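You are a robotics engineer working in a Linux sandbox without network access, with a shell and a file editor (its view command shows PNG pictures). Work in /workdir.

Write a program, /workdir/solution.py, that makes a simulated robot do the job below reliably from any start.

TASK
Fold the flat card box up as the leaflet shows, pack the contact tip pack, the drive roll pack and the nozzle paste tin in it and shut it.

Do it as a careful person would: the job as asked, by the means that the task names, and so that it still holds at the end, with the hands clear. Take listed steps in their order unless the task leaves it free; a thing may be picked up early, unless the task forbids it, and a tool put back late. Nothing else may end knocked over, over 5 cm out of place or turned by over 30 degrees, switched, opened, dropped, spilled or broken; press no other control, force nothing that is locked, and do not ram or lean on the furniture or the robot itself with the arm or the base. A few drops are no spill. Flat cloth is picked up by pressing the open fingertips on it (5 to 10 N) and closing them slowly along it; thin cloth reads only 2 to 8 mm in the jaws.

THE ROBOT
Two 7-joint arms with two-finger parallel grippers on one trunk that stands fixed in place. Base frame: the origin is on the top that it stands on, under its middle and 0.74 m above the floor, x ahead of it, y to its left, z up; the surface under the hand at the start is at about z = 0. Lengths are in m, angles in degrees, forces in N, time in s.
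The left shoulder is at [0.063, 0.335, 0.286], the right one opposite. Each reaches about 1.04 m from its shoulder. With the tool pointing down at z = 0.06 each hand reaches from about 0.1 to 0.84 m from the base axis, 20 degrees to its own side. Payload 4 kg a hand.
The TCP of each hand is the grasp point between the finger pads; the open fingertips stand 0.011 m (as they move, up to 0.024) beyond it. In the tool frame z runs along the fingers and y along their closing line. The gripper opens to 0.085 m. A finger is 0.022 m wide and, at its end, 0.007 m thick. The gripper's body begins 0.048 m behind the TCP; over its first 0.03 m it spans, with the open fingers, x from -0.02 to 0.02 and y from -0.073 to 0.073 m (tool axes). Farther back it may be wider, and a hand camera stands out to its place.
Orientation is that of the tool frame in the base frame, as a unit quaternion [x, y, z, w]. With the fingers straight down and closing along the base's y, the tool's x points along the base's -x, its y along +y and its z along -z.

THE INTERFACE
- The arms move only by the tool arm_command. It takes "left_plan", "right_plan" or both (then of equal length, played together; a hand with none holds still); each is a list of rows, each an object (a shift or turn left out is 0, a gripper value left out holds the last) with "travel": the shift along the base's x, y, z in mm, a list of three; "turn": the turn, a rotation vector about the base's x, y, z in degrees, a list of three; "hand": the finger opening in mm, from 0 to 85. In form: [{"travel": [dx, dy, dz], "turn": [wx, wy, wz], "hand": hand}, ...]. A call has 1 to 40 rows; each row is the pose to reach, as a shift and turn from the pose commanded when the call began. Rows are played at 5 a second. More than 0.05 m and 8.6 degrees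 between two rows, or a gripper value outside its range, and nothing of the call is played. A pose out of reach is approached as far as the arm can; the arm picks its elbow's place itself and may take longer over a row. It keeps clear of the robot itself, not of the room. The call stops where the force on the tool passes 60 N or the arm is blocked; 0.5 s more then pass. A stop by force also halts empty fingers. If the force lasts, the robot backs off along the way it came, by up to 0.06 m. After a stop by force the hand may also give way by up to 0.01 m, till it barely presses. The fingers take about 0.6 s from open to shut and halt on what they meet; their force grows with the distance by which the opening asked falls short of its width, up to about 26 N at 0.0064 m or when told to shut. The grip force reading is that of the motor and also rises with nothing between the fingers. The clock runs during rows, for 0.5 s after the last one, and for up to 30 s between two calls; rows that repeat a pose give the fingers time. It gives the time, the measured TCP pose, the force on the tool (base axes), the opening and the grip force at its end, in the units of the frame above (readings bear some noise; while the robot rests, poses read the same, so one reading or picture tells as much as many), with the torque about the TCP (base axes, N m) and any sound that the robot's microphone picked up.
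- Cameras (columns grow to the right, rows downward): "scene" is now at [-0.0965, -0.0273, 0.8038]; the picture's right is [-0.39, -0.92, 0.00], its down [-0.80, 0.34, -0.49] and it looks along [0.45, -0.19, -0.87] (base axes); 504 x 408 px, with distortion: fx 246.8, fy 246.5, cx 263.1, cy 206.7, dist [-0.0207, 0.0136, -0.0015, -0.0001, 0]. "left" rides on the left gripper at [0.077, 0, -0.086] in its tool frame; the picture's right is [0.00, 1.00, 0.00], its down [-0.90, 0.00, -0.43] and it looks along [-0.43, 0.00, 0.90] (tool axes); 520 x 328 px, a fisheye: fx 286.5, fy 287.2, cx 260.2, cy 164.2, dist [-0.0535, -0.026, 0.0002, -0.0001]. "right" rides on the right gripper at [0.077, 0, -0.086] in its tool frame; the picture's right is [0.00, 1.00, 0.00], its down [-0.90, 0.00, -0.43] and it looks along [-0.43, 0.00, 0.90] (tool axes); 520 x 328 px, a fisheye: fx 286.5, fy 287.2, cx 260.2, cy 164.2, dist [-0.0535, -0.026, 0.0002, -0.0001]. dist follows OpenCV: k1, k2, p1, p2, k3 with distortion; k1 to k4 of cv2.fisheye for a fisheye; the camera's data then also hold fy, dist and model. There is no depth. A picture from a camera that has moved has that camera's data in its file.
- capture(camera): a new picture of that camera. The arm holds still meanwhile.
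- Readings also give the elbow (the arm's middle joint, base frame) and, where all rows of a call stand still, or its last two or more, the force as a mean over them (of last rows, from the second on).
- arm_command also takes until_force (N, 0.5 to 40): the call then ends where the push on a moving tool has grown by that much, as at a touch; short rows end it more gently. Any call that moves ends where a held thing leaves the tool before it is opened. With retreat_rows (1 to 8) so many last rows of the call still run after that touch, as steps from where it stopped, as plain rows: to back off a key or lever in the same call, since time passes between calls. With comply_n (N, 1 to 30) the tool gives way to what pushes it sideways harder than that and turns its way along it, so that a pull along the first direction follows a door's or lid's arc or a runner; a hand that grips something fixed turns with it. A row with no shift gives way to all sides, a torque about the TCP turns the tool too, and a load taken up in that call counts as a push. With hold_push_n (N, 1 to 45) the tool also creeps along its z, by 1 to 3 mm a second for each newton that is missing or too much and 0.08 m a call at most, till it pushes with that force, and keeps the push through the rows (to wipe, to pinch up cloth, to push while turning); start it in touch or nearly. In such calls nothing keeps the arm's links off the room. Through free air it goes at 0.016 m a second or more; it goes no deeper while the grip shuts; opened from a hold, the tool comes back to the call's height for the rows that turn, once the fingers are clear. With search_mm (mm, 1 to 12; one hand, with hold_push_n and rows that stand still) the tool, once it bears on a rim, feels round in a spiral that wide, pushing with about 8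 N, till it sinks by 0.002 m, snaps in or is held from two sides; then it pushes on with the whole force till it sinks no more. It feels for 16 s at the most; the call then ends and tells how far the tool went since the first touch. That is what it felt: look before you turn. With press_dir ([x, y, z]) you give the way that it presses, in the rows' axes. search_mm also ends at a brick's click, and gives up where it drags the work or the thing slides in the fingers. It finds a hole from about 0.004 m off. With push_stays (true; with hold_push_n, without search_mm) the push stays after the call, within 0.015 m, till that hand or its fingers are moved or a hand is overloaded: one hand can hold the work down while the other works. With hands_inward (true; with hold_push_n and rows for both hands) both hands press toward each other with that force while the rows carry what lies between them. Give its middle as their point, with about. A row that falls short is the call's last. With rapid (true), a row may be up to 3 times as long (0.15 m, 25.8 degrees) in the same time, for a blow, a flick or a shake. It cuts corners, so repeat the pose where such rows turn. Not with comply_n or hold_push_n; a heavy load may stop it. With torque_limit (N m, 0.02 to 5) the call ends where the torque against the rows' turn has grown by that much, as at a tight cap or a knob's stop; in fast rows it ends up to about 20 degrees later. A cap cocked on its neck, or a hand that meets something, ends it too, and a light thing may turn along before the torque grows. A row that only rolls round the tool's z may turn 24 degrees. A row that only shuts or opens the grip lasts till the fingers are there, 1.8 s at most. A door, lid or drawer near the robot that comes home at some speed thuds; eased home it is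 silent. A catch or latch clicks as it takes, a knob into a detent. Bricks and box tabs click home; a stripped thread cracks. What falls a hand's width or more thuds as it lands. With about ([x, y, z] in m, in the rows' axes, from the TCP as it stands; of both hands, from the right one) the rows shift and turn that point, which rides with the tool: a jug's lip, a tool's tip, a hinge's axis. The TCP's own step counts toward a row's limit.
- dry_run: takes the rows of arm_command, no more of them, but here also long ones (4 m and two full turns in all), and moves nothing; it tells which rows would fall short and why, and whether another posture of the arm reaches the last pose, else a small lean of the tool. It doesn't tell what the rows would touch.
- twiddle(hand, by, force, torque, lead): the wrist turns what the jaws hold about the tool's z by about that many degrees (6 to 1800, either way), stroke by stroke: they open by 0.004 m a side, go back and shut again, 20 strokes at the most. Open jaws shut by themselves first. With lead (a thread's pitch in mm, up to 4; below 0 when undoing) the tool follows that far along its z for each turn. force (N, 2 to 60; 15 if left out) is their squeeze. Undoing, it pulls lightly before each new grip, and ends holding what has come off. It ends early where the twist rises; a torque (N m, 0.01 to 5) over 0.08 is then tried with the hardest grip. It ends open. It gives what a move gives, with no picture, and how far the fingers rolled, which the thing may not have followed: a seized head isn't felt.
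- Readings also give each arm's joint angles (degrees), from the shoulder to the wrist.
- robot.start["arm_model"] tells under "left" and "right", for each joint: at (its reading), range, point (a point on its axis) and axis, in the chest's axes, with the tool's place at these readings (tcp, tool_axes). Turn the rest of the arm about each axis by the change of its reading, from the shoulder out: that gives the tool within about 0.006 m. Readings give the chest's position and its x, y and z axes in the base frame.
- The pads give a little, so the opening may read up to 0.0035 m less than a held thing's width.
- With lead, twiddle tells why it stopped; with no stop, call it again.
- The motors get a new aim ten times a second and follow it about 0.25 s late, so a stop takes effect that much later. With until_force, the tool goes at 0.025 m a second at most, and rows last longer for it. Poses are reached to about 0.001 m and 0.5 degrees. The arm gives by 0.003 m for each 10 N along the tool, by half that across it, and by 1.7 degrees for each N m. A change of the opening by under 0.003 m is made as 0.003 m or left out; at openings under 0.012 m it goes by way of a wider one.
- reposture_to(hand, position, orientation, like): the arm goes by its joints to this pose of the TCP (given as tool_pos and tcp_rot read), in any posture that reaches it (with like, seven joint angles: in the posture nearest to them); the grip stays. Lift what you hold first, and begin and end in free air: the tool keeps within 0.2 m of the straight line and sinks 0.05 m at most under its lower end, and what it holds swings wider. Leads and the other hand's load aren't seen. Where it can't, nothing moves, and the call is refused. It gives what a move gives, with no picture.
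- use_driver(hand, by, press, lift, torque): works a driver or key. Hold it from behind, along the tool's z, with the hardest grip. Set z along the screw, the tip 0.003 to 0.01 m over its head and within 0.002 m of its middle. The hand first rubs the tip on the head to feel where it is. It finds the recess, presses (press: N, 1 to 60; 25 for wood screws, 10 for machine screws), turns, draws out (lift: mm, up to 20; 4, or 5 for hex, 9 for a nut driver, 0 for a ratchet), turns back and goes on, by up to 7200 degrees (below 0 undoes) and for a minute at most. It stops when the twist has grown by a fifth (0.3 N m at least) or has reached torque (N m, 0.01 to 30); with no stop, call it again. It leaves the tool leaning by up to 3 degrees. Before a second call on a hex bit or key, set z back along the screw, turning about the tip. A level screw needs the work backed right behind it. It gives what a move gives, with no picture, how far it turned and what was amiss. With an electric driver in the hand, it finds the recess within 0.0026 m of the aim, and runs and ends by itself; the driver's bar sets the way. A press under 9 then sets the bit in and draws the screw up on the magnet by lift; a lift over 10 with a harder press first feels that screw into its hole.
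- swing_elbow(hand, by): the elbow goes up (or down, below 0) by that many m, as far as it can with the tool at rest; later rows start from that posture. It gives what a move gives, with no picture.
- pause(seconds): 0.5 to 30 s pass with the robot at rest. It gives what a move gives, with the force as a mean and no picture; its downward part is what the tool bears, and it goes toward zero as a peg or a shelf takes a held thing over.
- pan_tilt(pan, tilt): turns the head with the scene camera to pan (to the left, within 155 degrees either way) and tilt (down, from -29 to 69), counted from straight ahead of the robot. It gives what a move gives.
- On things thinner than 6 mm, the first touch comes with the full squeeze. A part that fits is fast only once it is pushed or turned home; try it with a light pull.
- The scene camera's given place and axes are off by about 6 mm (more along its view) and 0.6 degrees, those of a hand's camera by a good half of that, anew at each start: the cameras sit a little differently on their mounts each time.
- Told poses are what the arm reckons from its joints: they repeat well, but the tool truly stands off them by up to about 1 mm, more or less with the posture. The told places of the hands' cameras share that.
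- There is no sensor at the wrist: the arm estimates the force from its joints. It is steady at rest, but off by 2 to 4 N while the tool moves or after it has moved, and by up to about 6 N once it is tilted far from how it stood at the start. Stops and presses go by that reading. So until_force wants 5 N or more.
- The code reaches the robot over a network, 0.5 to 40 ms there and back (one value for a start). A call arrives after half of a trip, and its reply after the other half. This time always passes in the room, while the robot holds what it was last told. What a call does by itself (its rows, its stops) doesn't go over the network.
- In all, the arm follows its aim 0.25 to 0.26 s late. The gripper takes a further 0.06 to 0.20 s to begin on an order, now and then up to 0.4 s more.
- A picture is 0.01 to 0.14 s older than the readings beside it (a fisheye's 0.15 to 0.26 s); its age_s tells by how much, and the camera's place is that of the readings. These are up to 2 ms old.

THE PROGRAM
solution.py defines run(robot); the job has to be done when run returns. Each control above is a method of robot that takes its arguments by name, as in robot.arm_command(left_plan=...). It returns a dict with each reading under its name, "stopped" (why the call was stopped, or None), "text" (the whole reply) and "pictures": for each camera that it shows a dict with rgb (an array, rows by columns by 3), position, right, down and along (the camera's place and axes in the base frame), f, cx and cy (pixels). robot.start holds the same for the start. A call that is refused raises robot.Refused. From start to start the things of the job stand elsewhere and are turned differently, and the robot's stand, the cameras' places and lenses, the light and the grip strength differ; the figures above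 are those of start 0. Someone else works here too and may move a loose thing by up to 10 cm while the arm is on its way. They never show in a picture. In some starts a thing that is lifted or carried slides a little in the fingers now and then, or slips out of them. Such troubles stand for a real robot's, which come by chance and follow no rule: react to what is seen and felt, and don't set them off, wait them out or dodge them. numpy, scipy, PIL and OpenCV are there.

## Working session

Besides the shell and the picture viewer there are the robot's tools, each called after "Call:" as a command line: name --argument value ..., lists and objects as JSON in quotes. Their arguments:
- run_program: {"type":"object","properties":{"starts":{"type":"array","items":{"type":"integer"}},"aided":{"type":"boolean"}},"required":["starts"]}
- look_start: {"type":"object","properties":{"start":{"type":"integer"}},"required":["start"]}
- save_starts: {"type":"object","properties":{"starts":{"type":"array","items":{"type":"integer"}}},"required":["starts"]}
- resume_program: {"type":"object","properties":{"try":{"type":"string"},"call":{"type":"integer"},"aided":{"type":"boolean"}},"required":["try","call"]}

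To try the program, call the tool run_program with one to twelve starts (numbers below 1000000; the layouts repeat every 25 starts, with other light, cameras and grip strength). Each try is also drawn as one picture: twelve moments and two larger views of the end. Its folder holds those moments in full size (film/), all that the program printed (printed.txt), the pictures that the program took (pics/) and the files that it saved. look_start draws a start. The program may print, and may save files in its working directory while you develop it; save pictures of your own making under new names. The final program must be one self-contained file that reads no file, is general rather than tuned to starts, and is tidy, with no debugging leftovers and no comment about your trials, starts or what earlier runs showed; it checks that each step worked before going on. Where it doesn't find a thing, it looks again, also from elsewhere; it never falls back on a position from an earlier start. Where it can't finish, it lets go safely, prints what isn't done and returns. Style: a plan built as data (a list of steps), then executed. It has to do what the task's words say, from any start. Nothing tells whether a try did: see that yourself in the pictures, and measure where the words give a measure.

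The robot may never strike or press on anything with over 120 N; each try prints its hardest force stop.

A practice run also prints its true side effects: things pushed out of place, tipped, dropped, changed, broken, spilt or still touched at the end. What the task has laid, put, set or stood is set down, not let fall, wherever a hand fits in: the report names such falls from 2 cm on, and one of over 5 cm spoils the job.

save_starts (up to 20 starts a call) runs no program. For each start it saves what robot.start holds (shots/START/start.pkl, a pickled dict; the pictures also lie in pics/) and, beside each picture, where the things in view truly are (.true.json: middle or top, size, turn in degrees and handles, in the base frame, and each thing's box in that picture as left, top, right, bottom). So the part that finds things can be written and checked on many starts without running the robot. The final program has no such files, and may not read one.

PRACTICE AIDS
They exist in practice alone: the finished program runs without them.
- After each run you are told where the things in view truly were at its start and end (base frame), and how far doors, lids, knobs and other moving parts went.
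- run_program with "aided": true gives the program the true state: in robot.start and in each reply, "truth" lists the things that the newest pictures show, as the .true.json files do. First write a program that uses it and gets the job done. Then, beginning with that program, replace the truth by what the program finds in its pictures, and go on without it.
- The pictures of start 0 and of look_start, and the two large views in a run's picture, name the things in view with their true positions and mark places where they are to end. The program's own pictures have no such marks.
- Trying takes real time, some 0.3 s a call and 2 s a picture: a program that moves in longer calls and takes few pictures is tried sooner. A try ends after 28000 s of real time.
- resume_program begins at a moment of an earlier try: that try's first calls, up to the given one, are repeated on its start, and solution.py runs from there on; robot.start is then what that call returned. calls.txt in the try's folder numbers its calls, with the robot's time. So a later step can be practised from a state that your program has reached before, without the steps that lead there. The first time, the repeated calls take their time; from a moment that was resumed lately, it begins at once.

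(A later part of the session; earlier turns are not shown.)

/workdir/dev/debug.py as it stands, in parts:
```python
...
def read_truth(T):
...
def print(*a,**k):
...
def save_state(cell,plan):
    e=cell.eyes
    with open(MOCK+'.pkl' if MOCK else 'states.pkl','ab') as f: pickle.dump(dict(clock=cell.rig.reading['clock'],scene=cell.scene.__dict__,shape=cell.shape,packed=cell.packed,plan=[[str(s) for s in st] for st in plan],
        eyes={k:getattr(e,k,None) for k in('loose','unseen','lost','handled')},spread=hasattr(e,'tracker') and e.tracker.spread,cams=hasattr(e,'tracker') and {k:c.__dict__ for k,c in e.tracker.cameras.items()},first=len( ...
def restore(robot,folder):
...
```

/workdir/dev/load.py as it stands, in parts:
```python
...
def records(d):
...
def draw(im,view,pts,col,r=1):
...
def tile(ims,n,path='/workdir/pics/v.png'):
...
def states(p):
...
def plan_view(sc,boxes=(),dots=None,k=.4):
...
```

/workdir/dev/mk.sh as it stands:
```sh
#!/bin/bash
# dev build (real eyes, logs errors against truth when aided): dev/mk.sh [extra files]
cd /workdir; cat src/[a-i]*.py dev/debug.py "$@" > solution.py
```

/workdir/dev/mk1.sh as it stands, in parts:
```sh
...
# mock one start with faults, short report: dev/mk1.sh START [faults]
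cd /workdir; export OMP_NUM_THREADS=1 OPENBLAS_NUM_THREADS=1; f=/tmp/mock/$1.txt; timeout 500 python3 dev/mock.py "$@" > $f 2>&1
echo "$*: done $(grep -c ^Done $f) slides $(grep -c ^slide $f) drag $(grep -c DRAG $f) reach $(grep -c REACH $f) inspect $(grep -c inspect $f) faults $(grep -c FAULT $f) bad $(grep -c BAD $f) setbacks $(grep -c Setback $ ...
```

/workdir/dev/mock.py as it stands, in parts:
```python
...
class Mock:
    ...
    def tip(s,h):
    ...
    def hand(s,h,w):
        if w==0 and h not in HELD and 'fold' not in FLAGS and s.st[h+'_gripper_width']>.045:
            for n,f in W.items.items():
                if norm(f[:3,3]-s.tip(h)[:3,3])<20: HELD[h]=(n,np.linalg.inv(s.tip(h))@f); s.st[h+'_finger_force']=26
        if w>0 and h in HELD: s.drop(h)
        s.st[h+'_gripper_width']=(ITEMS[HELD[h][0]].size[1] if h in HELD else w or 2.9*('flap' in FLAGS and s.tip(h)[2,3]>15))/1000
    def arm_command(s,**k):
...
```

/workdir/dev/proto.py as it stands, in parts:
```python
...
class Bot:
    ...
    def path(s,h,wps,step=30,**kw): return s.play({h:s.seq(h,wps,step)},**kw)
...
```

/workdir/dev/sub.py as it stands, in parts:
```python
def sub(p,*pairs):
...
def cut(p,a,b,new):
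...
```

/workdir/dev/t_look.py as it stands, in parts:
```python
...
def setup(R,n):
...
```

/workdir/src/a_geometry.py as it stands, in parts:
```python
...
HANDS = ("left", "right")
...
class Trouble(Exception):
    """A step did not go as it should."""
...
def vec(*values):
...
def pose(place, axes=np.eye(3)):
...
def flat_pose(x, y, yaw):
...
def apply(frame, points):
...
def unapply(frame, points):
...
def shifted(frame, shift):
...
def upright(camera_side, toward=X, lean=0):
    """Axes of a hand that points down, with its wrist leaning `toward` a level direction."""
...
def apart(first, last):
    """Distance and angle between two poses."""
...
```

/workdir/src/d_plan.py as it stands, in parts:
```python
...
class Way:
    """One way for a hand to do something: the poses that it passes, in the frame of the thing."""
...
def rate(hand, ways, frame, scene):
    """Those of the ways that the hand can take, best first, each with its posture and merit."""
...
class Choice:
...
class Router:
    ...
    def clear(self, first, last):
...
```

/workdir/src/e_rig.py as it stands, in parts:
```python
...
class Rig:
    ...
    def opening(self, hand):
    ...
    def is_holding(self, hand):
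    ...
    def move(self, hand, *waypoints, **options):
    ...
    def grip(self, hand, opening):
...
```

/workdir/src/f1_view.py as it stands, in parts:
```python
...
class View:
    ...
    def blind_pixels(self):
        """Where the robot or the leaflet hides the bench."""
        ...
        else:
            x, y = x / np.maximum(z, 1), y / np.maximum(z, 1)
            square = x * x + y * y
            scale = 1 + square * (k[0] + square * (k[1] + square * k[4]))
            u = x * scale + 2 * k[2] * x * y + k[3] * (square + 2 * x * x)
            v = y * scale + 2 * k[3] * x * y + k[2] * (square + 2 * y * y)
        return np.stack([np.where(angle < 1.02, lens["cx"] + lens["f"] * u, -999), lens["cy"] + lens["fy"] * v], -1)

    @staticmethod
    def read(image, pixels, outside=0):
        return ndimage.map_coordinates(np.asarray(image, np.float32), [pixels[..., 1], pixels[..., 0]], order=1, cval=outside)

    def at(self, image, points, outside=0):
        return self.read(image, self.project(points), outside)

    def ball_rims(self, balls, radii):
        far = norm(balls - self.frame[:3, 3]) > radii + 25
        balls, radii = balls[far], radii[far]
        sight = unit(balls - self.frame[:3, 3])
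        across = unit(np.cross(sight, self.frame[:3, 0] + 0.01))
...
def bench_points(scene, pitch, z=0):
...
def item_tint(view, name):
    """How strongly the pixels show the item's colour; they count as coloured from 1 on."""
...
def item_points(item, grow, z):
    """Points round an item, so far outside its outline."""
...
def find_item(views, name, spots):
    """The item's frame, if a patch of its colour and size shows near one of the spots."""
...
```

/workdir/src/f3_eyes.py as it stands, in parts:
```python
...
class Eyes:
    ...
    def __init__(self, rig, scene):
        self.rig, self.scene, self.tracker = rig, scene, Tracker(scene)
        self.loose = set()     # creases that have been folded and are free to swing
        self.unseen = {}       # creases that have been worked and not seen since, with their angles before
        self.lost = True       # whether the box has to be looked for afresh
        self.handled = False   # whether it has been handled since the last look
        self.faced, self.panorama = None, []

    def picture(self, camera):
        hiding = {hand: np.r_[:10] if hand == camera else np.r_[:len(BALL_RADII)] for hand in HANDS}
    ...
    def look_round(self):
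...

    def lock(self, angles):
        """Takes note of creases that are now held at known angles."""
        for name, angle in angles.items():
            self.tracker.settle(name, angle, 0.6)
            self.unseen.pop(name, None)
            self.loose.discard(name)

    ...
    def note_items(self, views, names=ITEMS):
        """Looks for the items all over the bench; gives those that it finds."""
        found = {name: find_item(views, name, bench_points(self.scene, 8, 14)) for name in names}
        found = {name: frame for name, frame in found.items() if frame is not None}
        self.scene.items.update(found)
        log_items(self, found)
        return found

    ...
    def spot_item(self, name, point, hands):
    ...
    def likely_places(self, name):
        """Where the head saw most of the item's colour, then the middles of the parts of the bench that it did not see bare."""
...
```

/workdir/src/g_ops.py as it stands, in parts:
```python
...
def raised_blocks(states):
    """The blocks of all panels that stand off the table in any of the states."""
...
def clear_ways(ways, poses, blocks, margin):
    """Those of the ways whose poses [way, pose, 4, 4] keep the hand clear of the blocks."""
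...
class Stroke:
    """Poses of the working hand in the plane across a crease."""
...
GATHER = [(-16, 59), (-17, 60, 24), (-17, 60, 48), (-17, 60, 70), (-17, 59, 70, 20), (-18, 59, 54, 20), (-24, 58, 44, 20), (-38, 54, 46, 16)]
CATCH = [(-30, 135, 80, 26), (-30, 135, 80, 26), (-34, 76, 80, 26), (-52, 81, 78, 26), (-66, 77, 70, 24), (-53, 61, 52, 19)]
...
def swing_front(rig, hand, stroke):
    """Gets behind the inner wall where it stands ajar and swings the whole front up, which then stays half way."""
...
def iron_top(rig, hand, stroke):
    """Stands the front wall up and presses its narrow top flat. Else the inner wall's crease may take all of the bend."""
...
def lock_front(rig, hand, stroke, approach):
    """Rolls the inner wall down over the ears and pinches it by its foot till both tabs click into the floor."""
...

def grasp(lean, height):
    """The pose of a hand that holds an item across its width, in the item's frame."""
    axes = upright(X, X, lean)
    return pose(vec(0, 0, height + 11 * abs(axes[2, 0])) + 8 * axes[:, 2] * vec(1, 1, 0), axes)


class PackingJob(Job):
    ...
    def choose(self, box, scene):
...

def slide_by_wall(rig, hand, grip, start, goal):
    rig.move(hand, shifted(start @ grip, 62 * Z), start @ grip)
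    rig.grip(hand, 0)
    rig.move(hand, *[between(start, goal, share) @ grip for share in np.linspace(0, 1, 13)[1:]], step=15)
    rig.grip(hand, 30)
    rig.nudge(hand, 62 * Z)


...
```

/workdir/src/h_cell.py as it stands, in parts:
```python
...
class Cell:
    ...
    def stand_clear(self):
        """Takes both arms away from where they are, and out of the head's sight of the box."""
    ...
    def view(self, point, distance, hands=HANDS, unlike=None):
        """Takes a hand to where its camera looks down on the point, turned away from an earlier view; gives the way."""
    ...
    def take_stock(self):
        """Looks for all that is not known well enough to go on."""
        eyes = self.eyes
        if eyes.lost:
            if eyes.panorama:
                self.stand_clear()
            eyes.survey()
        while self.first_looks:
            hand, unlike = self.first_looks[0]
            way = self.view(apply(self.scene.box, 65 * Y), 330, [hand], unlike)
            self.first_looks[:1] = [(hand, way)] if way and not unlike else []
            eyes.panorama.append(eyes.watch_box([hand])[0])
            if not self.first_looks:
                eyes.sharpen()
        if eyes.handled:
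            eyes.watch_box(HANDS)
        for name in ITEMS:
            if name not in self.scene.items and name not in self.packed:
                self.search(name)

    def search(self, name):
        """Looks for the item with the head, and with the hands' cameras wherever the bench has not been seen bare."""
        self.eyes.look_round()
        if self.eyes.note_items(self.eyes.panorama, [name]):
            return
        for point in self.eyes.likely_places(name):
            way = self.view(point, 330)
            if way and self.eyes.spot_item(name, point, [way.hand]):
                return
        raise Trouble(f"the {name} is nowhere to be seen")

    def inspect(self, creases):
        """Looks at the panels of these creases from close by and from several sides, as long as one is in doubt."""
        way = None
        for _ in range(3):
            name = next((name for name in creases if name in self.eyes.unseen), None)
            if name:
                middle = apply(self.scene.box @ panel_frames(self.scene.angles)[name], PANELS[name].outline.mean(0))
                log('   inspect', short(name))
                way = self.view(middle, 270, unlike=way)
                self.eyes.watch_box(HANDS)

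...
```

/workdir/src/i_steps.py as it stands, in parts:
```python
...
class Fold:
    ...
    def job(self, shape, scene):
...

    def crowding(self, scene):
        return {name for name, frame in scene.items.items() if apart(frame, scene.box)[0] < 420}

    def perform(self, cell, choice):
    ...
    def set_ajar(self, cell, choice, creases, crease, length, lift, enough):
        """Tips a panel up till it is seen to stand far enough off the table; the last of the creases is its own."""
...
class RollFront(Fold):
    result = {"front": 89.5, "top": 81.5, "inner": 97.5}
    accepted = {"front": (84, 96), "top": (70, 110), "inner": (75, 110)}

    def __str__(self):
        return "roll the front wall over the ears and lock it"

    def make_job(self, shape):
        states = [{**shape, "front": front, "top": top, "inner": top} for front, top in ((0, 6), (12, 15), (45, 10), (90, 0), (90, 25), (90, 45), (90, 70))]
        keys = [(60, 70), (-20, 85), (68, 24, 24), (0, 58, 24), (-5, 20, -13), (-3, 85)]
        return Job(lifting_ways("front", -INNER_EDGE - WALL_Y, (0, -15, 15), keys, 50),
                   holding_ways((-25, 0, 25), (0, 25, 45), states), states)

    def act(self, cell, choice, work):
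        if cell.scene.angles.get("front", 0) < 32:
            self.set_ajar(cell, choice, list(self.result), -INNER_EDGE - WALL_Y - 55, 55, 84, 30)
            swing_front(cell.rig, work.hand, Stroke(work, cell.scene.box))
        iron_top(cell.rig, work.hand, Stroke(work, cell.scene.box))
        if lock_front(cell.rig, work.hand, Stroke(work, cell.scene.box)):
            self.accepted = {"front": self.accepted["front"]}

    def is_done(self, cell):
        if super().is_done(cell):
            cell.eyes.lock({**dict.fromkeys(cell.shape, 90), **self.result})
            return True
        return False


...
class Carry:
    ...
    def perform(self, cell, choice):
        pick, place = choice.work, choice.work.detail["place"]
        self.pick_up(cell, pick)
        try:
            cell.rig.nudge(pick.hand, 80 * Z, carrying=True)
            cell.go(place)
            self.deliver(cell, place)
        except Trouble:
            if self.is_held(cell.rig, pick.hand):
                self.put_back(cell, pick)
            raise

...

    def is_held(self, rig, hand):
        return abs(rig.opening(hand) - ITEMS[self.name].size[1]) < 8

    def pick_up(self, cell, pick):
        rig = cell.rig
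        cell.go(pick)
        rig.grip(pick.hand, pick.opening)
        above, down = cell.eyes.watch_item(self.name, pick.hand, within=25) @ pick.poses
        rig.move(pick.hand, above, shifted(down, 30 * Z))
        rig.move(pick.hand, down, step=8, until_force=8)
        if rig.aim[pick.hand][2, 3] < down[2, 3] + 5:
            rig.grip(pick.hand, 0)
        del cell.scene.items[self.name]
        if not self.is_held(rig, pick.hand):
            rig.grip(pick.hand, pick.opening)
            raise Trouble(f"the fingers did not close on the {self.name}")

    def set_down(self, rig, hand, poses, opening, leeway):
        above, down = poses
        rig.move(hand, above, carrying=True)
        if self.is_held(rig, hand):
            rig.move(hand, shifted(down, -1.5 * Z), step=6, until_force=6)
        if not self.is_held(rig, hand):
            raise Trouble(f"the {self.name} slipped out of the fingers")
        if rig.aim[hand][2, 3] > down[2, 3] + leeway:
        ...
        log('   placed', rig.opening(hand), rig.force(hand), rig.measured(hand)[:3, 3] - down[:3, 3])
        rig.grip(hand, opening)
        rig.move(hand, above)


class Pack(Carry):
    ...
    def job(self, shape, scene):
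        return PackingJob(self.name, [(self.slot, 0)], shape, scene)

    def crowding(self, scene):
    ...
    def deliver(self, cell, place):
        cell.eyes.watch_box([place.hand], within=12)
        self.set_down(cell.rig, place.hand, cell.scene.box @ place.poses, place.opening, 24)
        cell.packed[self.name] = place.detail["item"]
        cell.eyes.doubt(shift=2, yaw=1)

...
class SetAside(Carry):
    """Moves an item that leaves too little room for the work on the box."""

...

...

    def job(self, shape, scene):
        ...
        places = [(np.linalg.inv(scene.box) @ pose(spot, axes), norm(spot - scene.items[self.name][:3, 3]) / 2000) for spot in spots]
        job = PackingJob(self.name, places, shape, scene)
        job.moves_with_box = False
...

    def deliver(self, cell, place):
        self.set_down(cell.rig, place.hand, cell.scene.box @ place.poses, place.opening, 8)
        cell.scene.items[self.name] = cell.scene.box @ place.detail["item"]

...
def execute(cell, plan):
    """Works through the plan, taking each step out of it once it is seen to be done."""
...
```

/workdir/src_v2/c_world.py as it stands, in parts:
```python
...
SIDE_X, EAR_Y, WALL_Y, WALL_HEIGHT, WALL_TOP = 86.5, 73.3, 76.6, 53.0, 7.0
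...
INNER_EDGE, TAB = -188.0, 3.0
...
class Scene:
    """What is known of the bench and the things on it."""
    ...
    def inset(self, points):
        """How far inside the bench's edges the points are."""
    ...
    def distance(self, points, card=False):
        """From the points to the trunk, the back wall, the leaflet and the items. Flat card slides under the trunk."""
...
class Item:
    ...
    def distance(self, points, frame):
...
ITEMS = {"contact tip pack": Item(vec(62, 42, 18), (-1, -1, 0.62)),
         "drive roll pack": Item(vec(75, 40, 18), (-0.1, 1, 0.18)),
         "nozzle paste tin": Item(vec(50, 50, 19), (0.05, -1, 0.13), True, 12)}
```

```bash
cd /workdir/dev; export OMP_NUM_THREADS=1 OPENBLAS_NUM_THREADS=1; cat > /tmp/a.py <<'EOF'
import sys; sys.path.insert(0,'/workdir/dev')
from t_look import *
R=records('/workdir/runs/079_start103')
e,views,rs=setup(R,53)
print(len(views),[r['cam'] for r in rs])
sc=e.scene
T=read_truth(sum([r['truth'] for r in rs],[])); print({k:v[:3,3] for k,v in T['items'].items()})
n='contact tip pack'
f=find_item(views,n,bench_points(sc,8,14)); print(f[:3,3], sc.inset(f[:3,3]), sc.distance(f[None,:3,3]+9*Z))
ims=[]
for v in views:
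    im=v.rgb.astype(np.uint8).copy(); im[v.blind_pixels()]//=2; im[(item_tint(v,n)>1)&~v.blind_pixels()]=(255,0,255); draw(im,v,apply(f,item_points(ITEMS[n],0,18)),(255,255,0)); ims.append(im)
tile(ims,3)
EOF
python3 /tmp/a.py
```

```text
5 ['scene', 'scene', 'scene', 'scene', 'scene']
{'contact tip pack': array([ 249., -540.,    0.]), 'drive roll pack': array([ 441., -374.,    0.]), 'nozzle paste tin': array([ 384., -522.,    0.])}
[1025.9 -427.8    0. ] -34.518468305083616 [50.9]
```

View /workdir/pics/v.png

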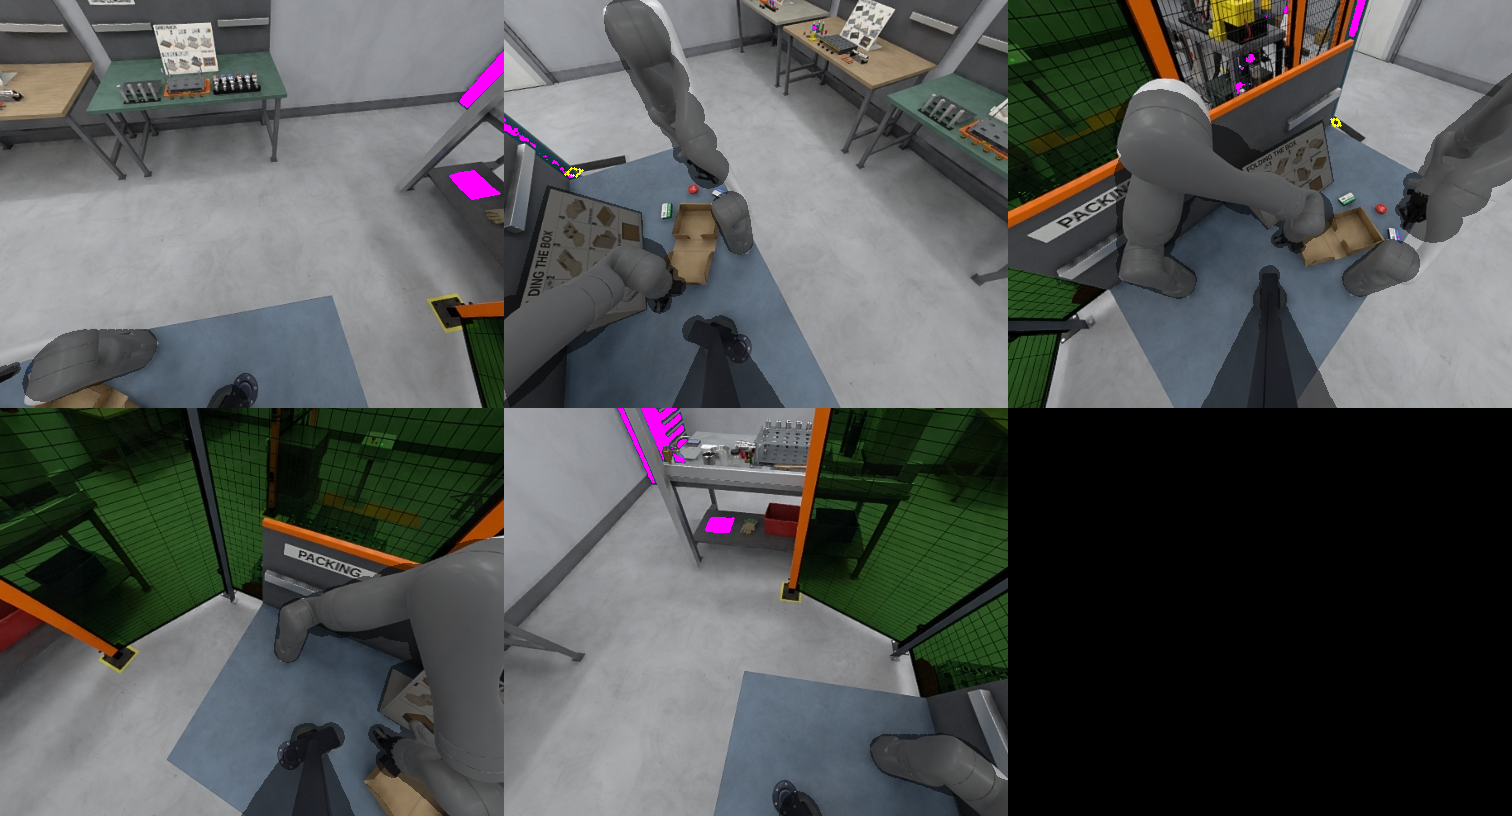

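```bash
cd /workdir/dev; export OMP_NUM_THREADS=1 OPENBLAS_NUM_THREADS=1; grep -n -E "FAULT|aside|gone|items" /tmp/mock/1.txt | cut -c1-150; cat > /tmp/a.py <<'EOF'
import sys; sys.path.insert(0,'/workdir/dev')
from load import *
S=states('/tmp/mock/states_1.pkl'); s=S[-1]; sc=Scene(); sc.__dict__.update(s['scene']); s0=Scene(); s0.__dict__.update(S[1]['scene'])
print({k:v[:3,3] for k,v in sc.items.items()})
tile([plan_view(s0),plan_view(sc)],2)
j=Pack('contact tip pack',(-30,-25)).job(s['shape'],sc); print({h:len(j.picks[h]) for h in HANDS}, j.choose(sc.box,sc).merit)
EOF
python3 /tmp/a.py
```

```text
1:  items 0 con 12.6/2 dri 34.5/-80 noz 14.7/0
6:FAULT item nozzle paste tin
8:  items 6 con 1.2/-0 dri 1.7/-5 noz 54.8/0
10:FAULT item contact tip pack
12:   gone contact tip pack
13:  items 8 con 2.1/-0
17:   gone nozzle paste tin
18:  items 11 noz 3.4/0
31:FAULT item nozzle paste tin
34:FAULT item nozzle paste tin
44:FAULT item contact tip pack
46:   gone contact tip pack
47:  items 24 con 1.4/-0
48:FAULT fold fold the right front ear in
52:FAULT item drive roll pack
54:FAULT fold fold the right front ear in
60:FAULT item nozzle paste tin
85:FAULT fold roll the front wall over the ears and lock it
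89:FAULT item contact tip pack
91:   gone contact tip pack
92:  items 43 con 5.3/-5
98:FAULT item nozzle paste tin
103:   gone nozzle paste tin
104:  items 48 noz 6.5/0
108:FAULT fold bend the lid's flap up as a handle
133:FAULT item contact tip pack
{'drive roll pack': array([205.6, 480.5,   0. ]), 'contact tip pack': array([162.5, 357.3,   0. ]), 'nozzle paste tin': array([ 58.6, 778.4,   0. ])}
{'left': 0, 'right': 0} -9
```

View /workdir/pics/v.png

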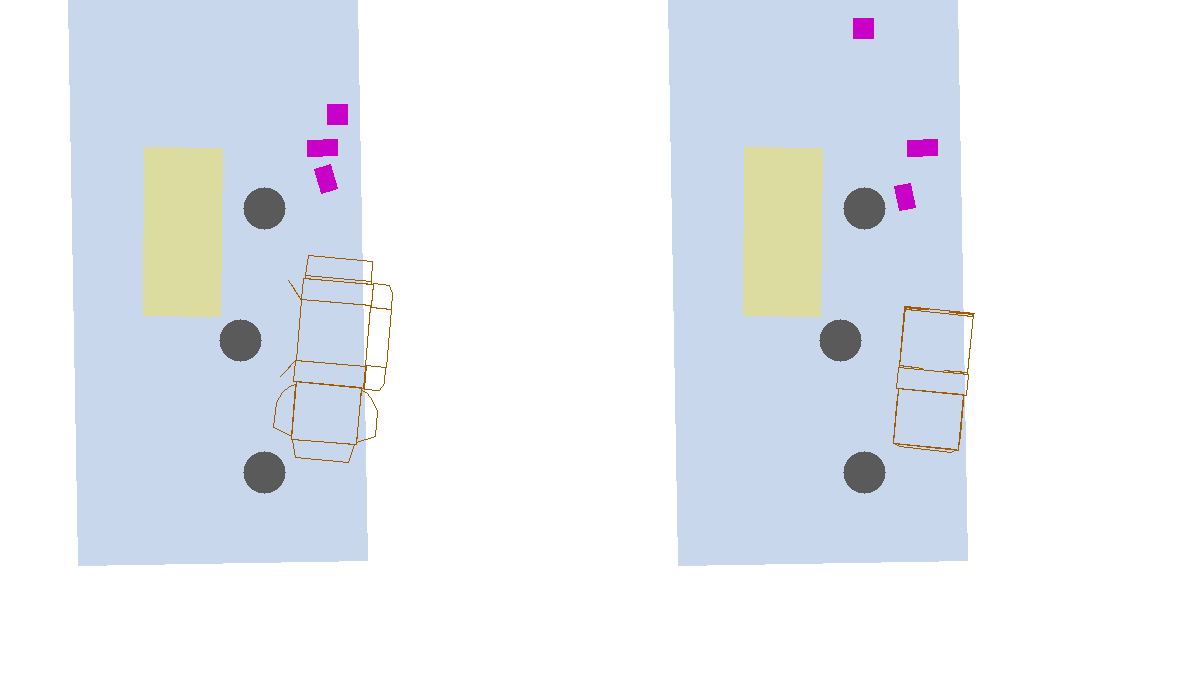

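```bash
cd /workdir; python3 - <<'EOF'
import sys; sys.path.insert(0,'dev')
from sub import *
cut('src/g_ops.py','def grasp(','def slide_by_wall','''def grasp(span, lean):
    """The pose of a hand that holds an item across its length (span 0) or width (span 1), in the item's frame."""
    axes = upright(X, X, lean)
    return flat_pose(0, 0, 90 - 90 * span) @ pose(vec(0, 0, 3 + 11 * abs(axes[2, 0])) + 8 * axes[:, 2] * vec(1, 1, 0), axes)


class PackingJob(Job):
    """Takes an item by one of the grasps from where it lies to one of some places, given in the box frame with their costs."""

    def __init__(self, name, places, grasps, shape, scene):
        item, rise = ITEMS[name], 80 * Z
        self.room = replace(scene, items={other: frame for other, frame in scene.items.items() if other != name})

        def ways(frames, yaws, spare):
            frames = [(frame @ flat_pose(0, 0, yaw), cost) for (frame, cost), yaw in product(frames, yaws)]
            holds = {(span, lean): grasp(span, lean) for span, lean in grasps}
            return [Way(np.array([shifted(frame @ hold, rise), frame @ hold]), min(item.size[span] + spare, 85),
                        cost + abs(lean) / 100 + 0.1 * (1 - span), {"grasp": (span, lean), "width": item.size[span], "item": frame})
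                    for (frame, cost), ((span, lean), hold) in product(frames, holds.items())]

        picks = [way for spare, cost in ((24, 0), (12, 0.2))
                 for way in ways([(scene.items[name], cost)], range(0, 360, 30 if item.round else 180), spare)]
        places = ways(places, (0, 180), 8)
        self.picks = {hand: rate(hand, picks, np.eye(4), self.room) for hand in HANDS}
        super().__init__(clear_ways(places, np.array([way.poses for way in places]), raised_blocks([shape]), -3), [], [shape],
                         hands=tuple(hand for hand in HANDS if self.picks[hand]))

    def choose(self, box, scene):
        best, blocks = Choice(), [(box @ frame, half) for frame, half in raised_blocks([scene.angles])]
        for hand in self.hands:
            picks = clear_ways(self.picks[hand], np.array([way.poses for way in self.picks[hand]]), blocks, 0)
            picks = {pick.detail["grasp"]: pick for pick in picks[::-1]}
            for place in rate(hand, self.works, box, self.room):
                pick = picks.get(place.detail["grasp"], Way(None))
                merit = min(place.merit, pick.merit + 0.4) + 0.1 * pick.merit
                if merit > best.merit and pick.hand:
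                    best = Choice(replace(pick, detail={**pick.detail, "place": place}), None, merit)
        return best


''')
sub('src/i_steps.py',
('''    accepted = {"front": (84, 96), "top": (70, 110), "inner": (75, 110)}
''','''    accepted = {"front": (84, 96)}
'''),
('''        if cell.scene.angles.get("front", 0) < 32:
            self.set_ajar(cell, choice, list(self.result), -INNER_EDGE - WALL_Y - 55, 55, 84, 30)
            swing_front(cell.rig, work.hand, Stroke(work, cell.scene.box))
        iron_top(cell.rig, work.hand, Stroke(work, cell.scene.box))
        if lock_front(cell.rig, work.hand, Stroke(work, cell.scene.box)):
            self.accepted = {"front": self.accepted["front"]}

    def is_done(self, cell):
        if super().is_done(cell):
            cell.eyes.lock({**dict.fromkeys(cell.shape, 90), **self.result})
            return True
        return False
''','''        front, top, inner = [cell.scene.angles.get(name, 0) for name in self.result]
        curled = front >= 32 and top + inner > 80
        if front < 32:
            self.set_ajar(cell, choice, list(self.result), -INNER_EDGE - WALL_Y - 55, 55, 84, 30)
            swing_front(cell.rig, work.hand, Stroke(work, cell.scene.box))
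        if not curled:
            iron_top(cell.rig, work.hand, Stroke(work, cell.scene.box))
        lock_front(cell.rig, work.hand, Stroke(work, cell.scene.box), CATCH if curled else GATHER)

    def is_done(self, cell):
        if cell.rig.clicks < 2:
            cell.inspect(self.result)
        elif super().is_done(cell):
            cell.eyes.lock({**dict.fromkeys(cell.shape, 90), **self.result})
            return True
        return False
'''),
('''            if self.is_held(cell.rig, pick.hand):''','''            if self.is_held(cell.rig, pick):'''),
('''    def is_held(self, rig, hand):
        return abs(rig.opening(hand) - ITEMS[self.name].size[1]) < 8
''','''    @staticmethod
    def is_held(rig, way):
        return abs(rig.opening(way.hand) - way.detail["width"]) < 8 and rig.is_holding(way.hand)
'''),
('if not self.is_held(rig, pick.hand):','if not self.is_held(rig, pick):'),
('''    def set_down(self, rig, hand, poses, opening, leeway):
        above, down = poses
        rig.move(hand, above, carrying=True)
        if self.is_held(rig, hand):
            rig.move(hand, shifted(down, -1.5 * Z), step=6, until_force=6)
        if not self.is_held(rig, hand):
''','''    def set_down(self, cell, place, leeway):
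        rig, hand, (above, down) = cell.rig, place.hand, cell.scene.box @ place.poses
        rig.move(hand, above, carrying=True)
        if self.is_held(rig, place):
            rig.move(hand, shifted(down, -1.5 * Z), step=6, until_force=6)
        if not self.is_held(rig, place):
'''),
('rig.grip(hand, opening)\n        rig.move(hand, above)','rig.grip(hand, place.opening)\n        rig.move(hand, above)'),
('self.set_down(cell.rig, place.hand, cell.scene.box @ place.poses, place.opening, 24)','self.set_down(cell, place, 24)'),
('self.set_down(cell.rig, place.hand, cell.scene.box @ place.poses, place.opening, 8)','self.set_down(cell, place, 8)'),
('return PackingJob(self.name, [(self.slot, 0)], shape, scene)','return PackingJob(self.name, [(self.slot, 0)], [(1, lean) for lean in (0, -12, 12, -24, 24)], shape, scene)'),
('''    def crowding(self, scene):
        return {name for name, frame in scene.items.items() if apart(frame, scene.items[self.name])[0] < 100} - {self.name}
''','''    def crowding(self, scene):
        return {name for name, frame in scene.items.items() if apart(frame, scene.items[self.name])[0] < 100}
'''),
('job = PackingJob(self.name, places, shape, scene)','job = PackingJob(self.name, places, list(product((0, 1), (0, -20, 20, -38, 38))), shape, scene)'),
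('''    """Moves an item that leaves too little room for the work on the box."""''','''    """Moves an item that leaves too little room for other work, or that lies too awkwardly to be packed."""'''),
)
sub('src/f3_eyes.py',
('''        self.faced, self.panorama = None, []

    def picture''','''        self.last_seen = {}    # where each item was last found
        self.faced, self.panorama = None, []

    def picture'''),
('''        found = {name: find_item(views, name, bench_points(self.scene, 8, 14)) for name in names}
        found = {name: frame for name, frame in found.items() if frame is not None}
        self.scene.items.update(found)
''','''        spots = bench_points(self.scene, 8, 14)
        found = {name: find_item(views, name, spots[self.scene.inset(spots) > 25]) for name in names}
        found = {name: frame for name, frame in found.items() if frame is not None and self.scene.inset(frame[:3, 3]) > 0}
        self.scene.items.update(found)
        self.last_seen.update(found)
'''))
cut('src/h_cell.py','        for name in ITEMS:\n            if name not in self.scene.items and name not in self.packed','    def inspect(','''        for name in ITEMS:
            if name not in self.scene.items and name not in self.packed:
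                self.search(name)
        for name, frame in list(self.scene.items.items()):
            if "front" in self.shape and np.abs(unapply(self.scene.box, frame[:3, 3])).max() < 68:
                self.packed[name] = np.linalg.inv(self.scene.box) @ self.scene.items.pop(name)

    def search(self, name):
        """Looks for the item where it last was, then with the head, and then wherever the bench has not been seen bare."""
        def is_near(point):
            way = self.view(point, 330)
            return way and self.eyes.spot_item(name, point, [way.hand])

        if name in self.eyes.last_seen and is_near(self.eyes.last_seen.pop(name)[:3, 3]):
            return
        self.stand_clear()
        self.eyes.look_round()
        if not self.eyes.note_items(self.eyes.panorama, [name]) and not any(map(is_near, self.eyes.likely_places(name))):
            raise Trouble(f"the {name} is nowhere to be seen")

''')
EOF
sed -n '/^def next_step/,/^MOST/p' src/i_steps.py
```

```text
def next_step(cell, plan, unmoved):
    """The step to do now and how. Items that leave no room for it are first set aside, each once at the most."""
    while True:
        crowding = plan[0][0].crowding(cell.scene) & unmoved
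        step, choice = cell.prepare(plan[0], plan[1] if len(plan) > 1 else [], bool(crowding))
        if choice.work:
            return step, choice
        if crowding:
            plan.insert(0, [SetAside(name) for name in sorted(crowding)])
            unmoved -= crowding
        elif isinstance(step, SetAside):
            del plan[0]
        else:
            raise Trouble(f"the hands cannot get into place to {step}")


MOST_ATTEMPTS = 9
```

```bash
cd /workdir; export OMP_NUM_THREADS=1 OPENBLAS_NUM_THREADS=1; python3 - <<'EOF'
import sys; sys.path.insert(0,'dev')
from sub import *
sub('src/i_steps.py',
(' < 8 and rig.is_holding(way.hand)',' < 8'),
('''        else:
            raise Trouble(f"the hands cannot get into place to {step}")''','''        else:
            cell.eyes.forget()
            raise Trouble(f"the hands cannot get into place to {step}")'''))
sub('src/f3_eyes.py',
('''    def lock(self, angles):''','''    def forget(self):
        """Has everything looked for afresh."""
        self.lost = True
        self.scene.items.clear()

    def lock(self, angles):'''))
sub('dev/debug.py',("for k in('loose','unseen','lost','handled')","for k in('loose','unseen','lost','handled','last_seen')"))
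sub('dev/mock.py',("if w==0 and h not in HELD","if w==0 and h not in HELD"),
("s.st[h+'_finger_force']=26","s.st[h+'_finger_force']=26; s.span=int(abs(f[:3,0]@s.tip(h)[:3,1])<.7)"),
("ITEMS[HELD[h][0]].size[1] if h in HELD else w or 2.9*('flap' in FLAGS and s.tip(h)[2,3]>15))","ITEMS[HELD[h][0]].size[s.span] if h in HELD else w or 2.9*('flap' in FLAGS and s.tip(h)[2,3]>15))"))
EOF
dev/mk.sh; cat dev/allmock.sh; time dev/allmock.sh "1 3" box=0.02 item=0.03 slip=0.1 fold=0.15; grep -E "aside|Setback|Not done" /tmp/mock/1.txt /tmp/mock/3.txt
```

```text
#!/bin/bash
# dev/allmock.sh "STARTS" [faults]
S=${1:-$(seq 0 24)}; shift; echo $S | tr ' ' '\n' | xargs -P2 -I{} /workdir/dev/mk1.sh {} "$@"
1 box=0.02 item=0.03 slip=0.1 fold=0.15: done 17 slides 9 drag 1 reach 0 inspect 2 faults 15 bad 0 setbacks 2 |  |  mock ok 812 calls 1038 s; cpu 81 inside 3
3 box=0.02 item=0.03 slip=0.1 fold=0.15: done 19 slides 8 drag 0 reach 0 inspect 2 faults 21 bad 0 setbacks 9 |  |  mock ok 903 calls 1050 s; cpu 133 inside 3
/tmp/mock/1.txt:choice set the contact tip pack aside 0.35 left [157.7 356.3   9.8] [-0.6 -0.1 -0.8]
/tmp/mock/1.txt:Setback: the contact tip pack is not where it was
/tmp/mock/1.txt:Done: set the contact tip pack aside 889.6 cpu 72
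/tmp/mock/1.txt:Setback: the drive roll pack is not where it was
/tmp/mock/3.txt:Setback: the box is not where it was
/tmp/mock/3.txt:Setback: the box is not where it was
/tmp/mock/3.txt:Setback: the box is not where it was
/tmp/mock/3.txt:Setback: the box is not where it was
/tmp/mock/3.txt:choice set the nozzle paste tin aside 0.71 right [ 330.6 -477.4    3. ] [ 0.  0. -1.]
/tmp/mock/3.txt:Setback: the nozzle paste tin is not where it was
/tmp/mock/3.txt:Done: set the nozzle paste tin aside 652.3 cpu 100
/tmp/mock/3.txt:choice set the drive roll pack aside 0.69 right [ 515.5 -449.8    3. ] [ 0.  0. -1.]
/tmp/mock/3.txt:Setback: the drive roll pack is not where it was
/tmp/mock/3.txt:Done: set the drive roll pack aside 657.2 cpu 101
/tmp/mock/3.txt:choice set the contact tip pack aside 0.68 right [ 386.9 -539.3    3. ] [ 0.  0. -1.]
/tmp/mock/3.txt:Done: set the contact tip pack aside 680.6 cpu 101
/tmp/mock/3.txt:Setback: the nozzle paste tin is not where it was
/tmp/mock/3.txt:Setback: the nozzle paste tin slipped out of the fingers
/tmp/mock/3.txt:Setback: the box is not where it was
real	2m13.889s
user	3m28.506s
sys	0m2.129s
```

```bash
cd /workdir; grep -n -E "look|Once|Done|choice" runs/079_start116/log.txt | sed -n '/front wall/,$p' | head -12 | cut -c1-170; python3 - <<'EOF'
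import sys; sys.path.insert(0,'dev')
from load import *
print([s['clock'] for s in states('runs/079_start116/states.pkl')])
EOF
sed -n 296,325p runs/079_start116/calls.txt | cut -c1-100
```

```text
45:choice roll the front wall over the ears and lock it 0.52 left [   0. -202.    3.] [ 0.4  0.  -0.9] hold [ 0.  45.   7.5] [-0.  -0.6 -0.8]
46:  look 25 t421 1x1 m0.97 sd1.0 err [-0.2 -0.8] 0.2
48:  look 26 t441 1x1 m0.97 sd1.2 err [-0.4 -0.5] 0.3 front 3(-0) c102 top 0(28)! c78 inner 30(4)! c66
54:  look 27 t494 1x1 m0.97 sd1.5 err [-0.6  0.9] 0.0 front 51(51) c137 top 38(56)! c66 inner 61(41)! c70
55:Once more: roll the front wall over the ears and lock it
56:choice roll the front wall over the ears and lock it 0.52 left [ -15. -202.    3.] [ 0.4  0.  -0.9] hold [ 0.  45.   7.5] [-0.  -0.6 -0.8]
57:  look 28 t512 1x1 m0.96 sd1.0 err [-1.2  0.1] 0.2 top 38(56)! inner 61(41)!
64:  look 29 t556 1x1 m0.93 sd1.0 err [-0.3  0.9] 0.2 front 51(51) c81 top 27(45)! c35 inner 51(33)! c31
65:Once more: roll the front wall over the ears and lock it
67:  look 30 t572 1x1 m0.98 sd1.2 err [0.3 0.1] 0.1 top 28(45)! inner 51(33)!
68:  look 31 t582 1x1 m0.96 sd1.5 err [ 0.5 -0.9] 0.4 top 28(45)! inner 51(33)!
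69:choice roll the front wall over the ears and lock it 0.56 left [   0. -202.    3.] [ 0.  0. -1.] hold [ 0.  45.   7.5] [-0.  -0.6 -0.8]
[0.0, 157.3, 158.3, 228.8, 229.9, 263.7, 264.7, 301.8, 302.8, 346.6, 347.6, 405.9, 406.9, 492.9, 554.9, 645.6, 646.6, 709.5, 710.5, 782.2, 783.2, 833.8, 834.8, 877.4, 878.4, 907.2, 946.0, 987.0, 1028.2, 1067.1, 1102.8, 1142.3]
296 470.7 s capture
297 477.2 s arm_command
298 478.8 s arm_command
299 478.8 s capture
300 478.8 s capture
301 481.4 s arm_command
302 482.5 s arm_command
303 485.0 s arm_command
304 486.1 s arm_command
305 488.4 s arm_command
306 489.5 s arm_command
307 491.0 s arm_command
308 492.9 s arm_command
309 493.9 s pause
310 493.9 s capture
311 494.0 s capture
312 494.0 s capture
313 501.0 s reposture_to
314 506.2 s reposture_to
315 507.2 s reposture_to
316 508.4 s reposture_to
317 509.6 s reposture_to
318 510.7 s arm_command
319 511.7 s pause
320 511.7 s capture
321 511.7 s capture
322 511.8 s capture
323 513.4 s arm_command
324 514.7 s arm_command
325 515.4 s arm_command
```

```bash
cd /workdir; cat > dev/r.py <<'EOF'
def _run(robot):
    global RIG
    cell,plan=restore(robot,FOLDER); RIG=cell.rig
    execute(cell,plan[:STAGES])
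FOLDER,STAGES='079_start116',1
EOF
dev/mk.sh dev/r.py
```

```text
(no output)
```

Call:
resume_program --try "079_start116" --call 308 --aided true

```text
start 116: the program ran to its end; ended at 531 s after 29 calls; force stops 0; side effects: none; picture: runs/083_start116/film.png
truly, at the start (base frame, m): flat card box middle [0.12, -0.17, 0.002], turned -163.0 degrees; contact tip pack middle [0.213, 0.136, 0.009], turned -141.0 degrees; flat card box inside top [0.121, -0.172, 0.003], turned -163.0 degrees; drive roll pack middle [0.135, 0.139, 0.009], turned -85.0 degrees; nozzle paste tin middle [0.174, 0.324, 0.01], turned -31.0 degrees; flat card box left side middle [0.229, -0.138, 0.002], turned to -0.0 degrees (shut 90.0, open 0.0); flat card box left front ear middle [0.199, -0.04, 0.002], turned to -0.0 degrees (shut 90.0, open 0.0); flat card box left back ear middle [0.258, -0.236, 0.002], turned to 0.0 degrees (shut 90.0, open 0.0); flat card box left lid wing middle [0.277, -0.337, 0.002], turned to 0.0 degrees (shut 90.0, open 0.0); flat card box front wall middle [0.09, -0.071, 0.002], turned to -0.0 degrees (shut 90.0, open 0.0); flat card box back wall middle [0.15, -0.269, 0.002], turned to -0.0 degrees (shut 90.0, open 0.0); flat card box wall top middle [0.082, -0.043, 0.002], turned to -0.0 degrees (shut 90.0, open 0.0)
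truly, at the end (base frame, m): flat card box middle [0.239, -0.183, 0.002], turned -164.0 degrees; contact tip pack middle [0.213, 0.136, 0.009], turned -141.0 degrees; flat card box inside top [0.24, -0.185, 0.003], turned -164.0 degrees; drive roll pack middle [0.135, 0.139, 0.009], turned -85.0 degrees; nozzle paste tin middle [0.174, 0.324, 0.01], turned -31.0 degrees; flat card box wall top middle [0.218, -0.112, 0.055], turned to 81.0 degrees (shut 90.0, open 0.0); flat card box inner wall middle [0.22, -0.116, 0.029], turned to 98.2 degrees (shut 90.0, open 0.0); flat card box front wall middle [0.218, -0.109, 0.028], turned to 89.5 degrees (shut 90.0, open 0.0); flat card box left back ear middle [0.314, -0.236, 0.028], turned to 91.7 degrees (shut 90.0, open 0.0); flat card box right back ear middle [0.205, -0.268, 0.028], turned to 91.9 degrees (shut 90.0, open 0.0); flat card box left front ear middle [0.273, -0.097, 0.028], turned to 89.6 degrees (shut 90.0, open 0.0); flat card box back wall middle [0.268, -0.282, 0.002], turned to 0.3 degrees (shut 90.0, open 0.0); flat card box left side middle [0.322, -0.159, 0.028], turned to 90.9 degrees (shut 90.0, open 0.0); flat card box right side middle [0.156, -0.207, 0.028], turned to 91.0 degrees (shut 90.0, open 0.0); flat card box lid middle [0.295, -0.376, 0.002], turned to -0.4 degrees (shut 90.0, open 0.0); flat card box left lid wing middle [0.395, -0.351, 0.002], turned to 0.0 degrees (shut 90.0, open 0.0)
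truly, parts that move: flat card box left side turns from 90 (shut) to 0 (open) degrees: -0 at the start, -0 to 91.1 on the way, 90.9 at the end; flat card box left front ear turns from 90 (shut) to 0 (open) degrees: -0 at the start, -0 to 91.2 on the way, 89.6 at the end; flat card box left back ear turns from 90 (shut) to 0 (open) degrees: 0 at the start, 0 to 91.8 on the way, 91.7 at the end; flat card box left lid wing turns from 90 (shut) to 0 (open) degrees: 0 at the start, 0 to 0 on the way, 0 at the end; flat card box front wall turns from 90 (shut) to 0 (open) degrees: -0 at the start, -0 to 90.5 on the way, 89.5 at the end; flat card box back wall turns from 90 (shut) to 0 (open) degrees: -0 at the start, -0 to 0.7 on the way, 0.3 at the end; flat card box wall top turns from 90 (shut) to 0 (open) degrees: -0 at the start, -0 to 98.5 on the way, 81 at the end; flat card box inner wall turns from 90 (shut) to 0 (open) degrees: 58.1 at the start, 40.7 to 108.8 on the way, 98.2 at the end
  look 0 t495 1x1 m0.96 sd1.4 err [-0.5  1.1] 0.1 front 51(51) c142 top 38(56)! c61 inner 61(41)! c68
choice roll the front wall over the ears and lock it 0.53 left [   0. -202.    3.] [ 0.4  0.  -0.9] hold [ 0.  45.   7.5] [-0.  -0.6 -0.8]
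  look 1 t503 1x1 m0.96 sd1.2 err [-0.5  0.1] 0.2 top 38(56)! inner 61(41)!
  peek squeezed Lside=91 Rside=91 front=89 inner=93 top=77 [ 1.2 -2.2  2.5] [ 2.  -2.1 38.9]
   lock 7 17.6 [ 1.2 -2.2  2.5] 0
   ! 526.6 heard: click, click
   lock 4 9.6 [ 1.5  1.8 13.8] 2
  look 2 t531 1x1 m0.95 sd1.7 err [-0.3 -0.2] 0.1 front 88(90) c202 top 81(81) c2 inner 102(98) c22
Done: roll the front wall over the ears and lock it 531.2 cpu 5
```

```bash
cd /workdir; dev/mk.sh
```

```text
(no output)
```

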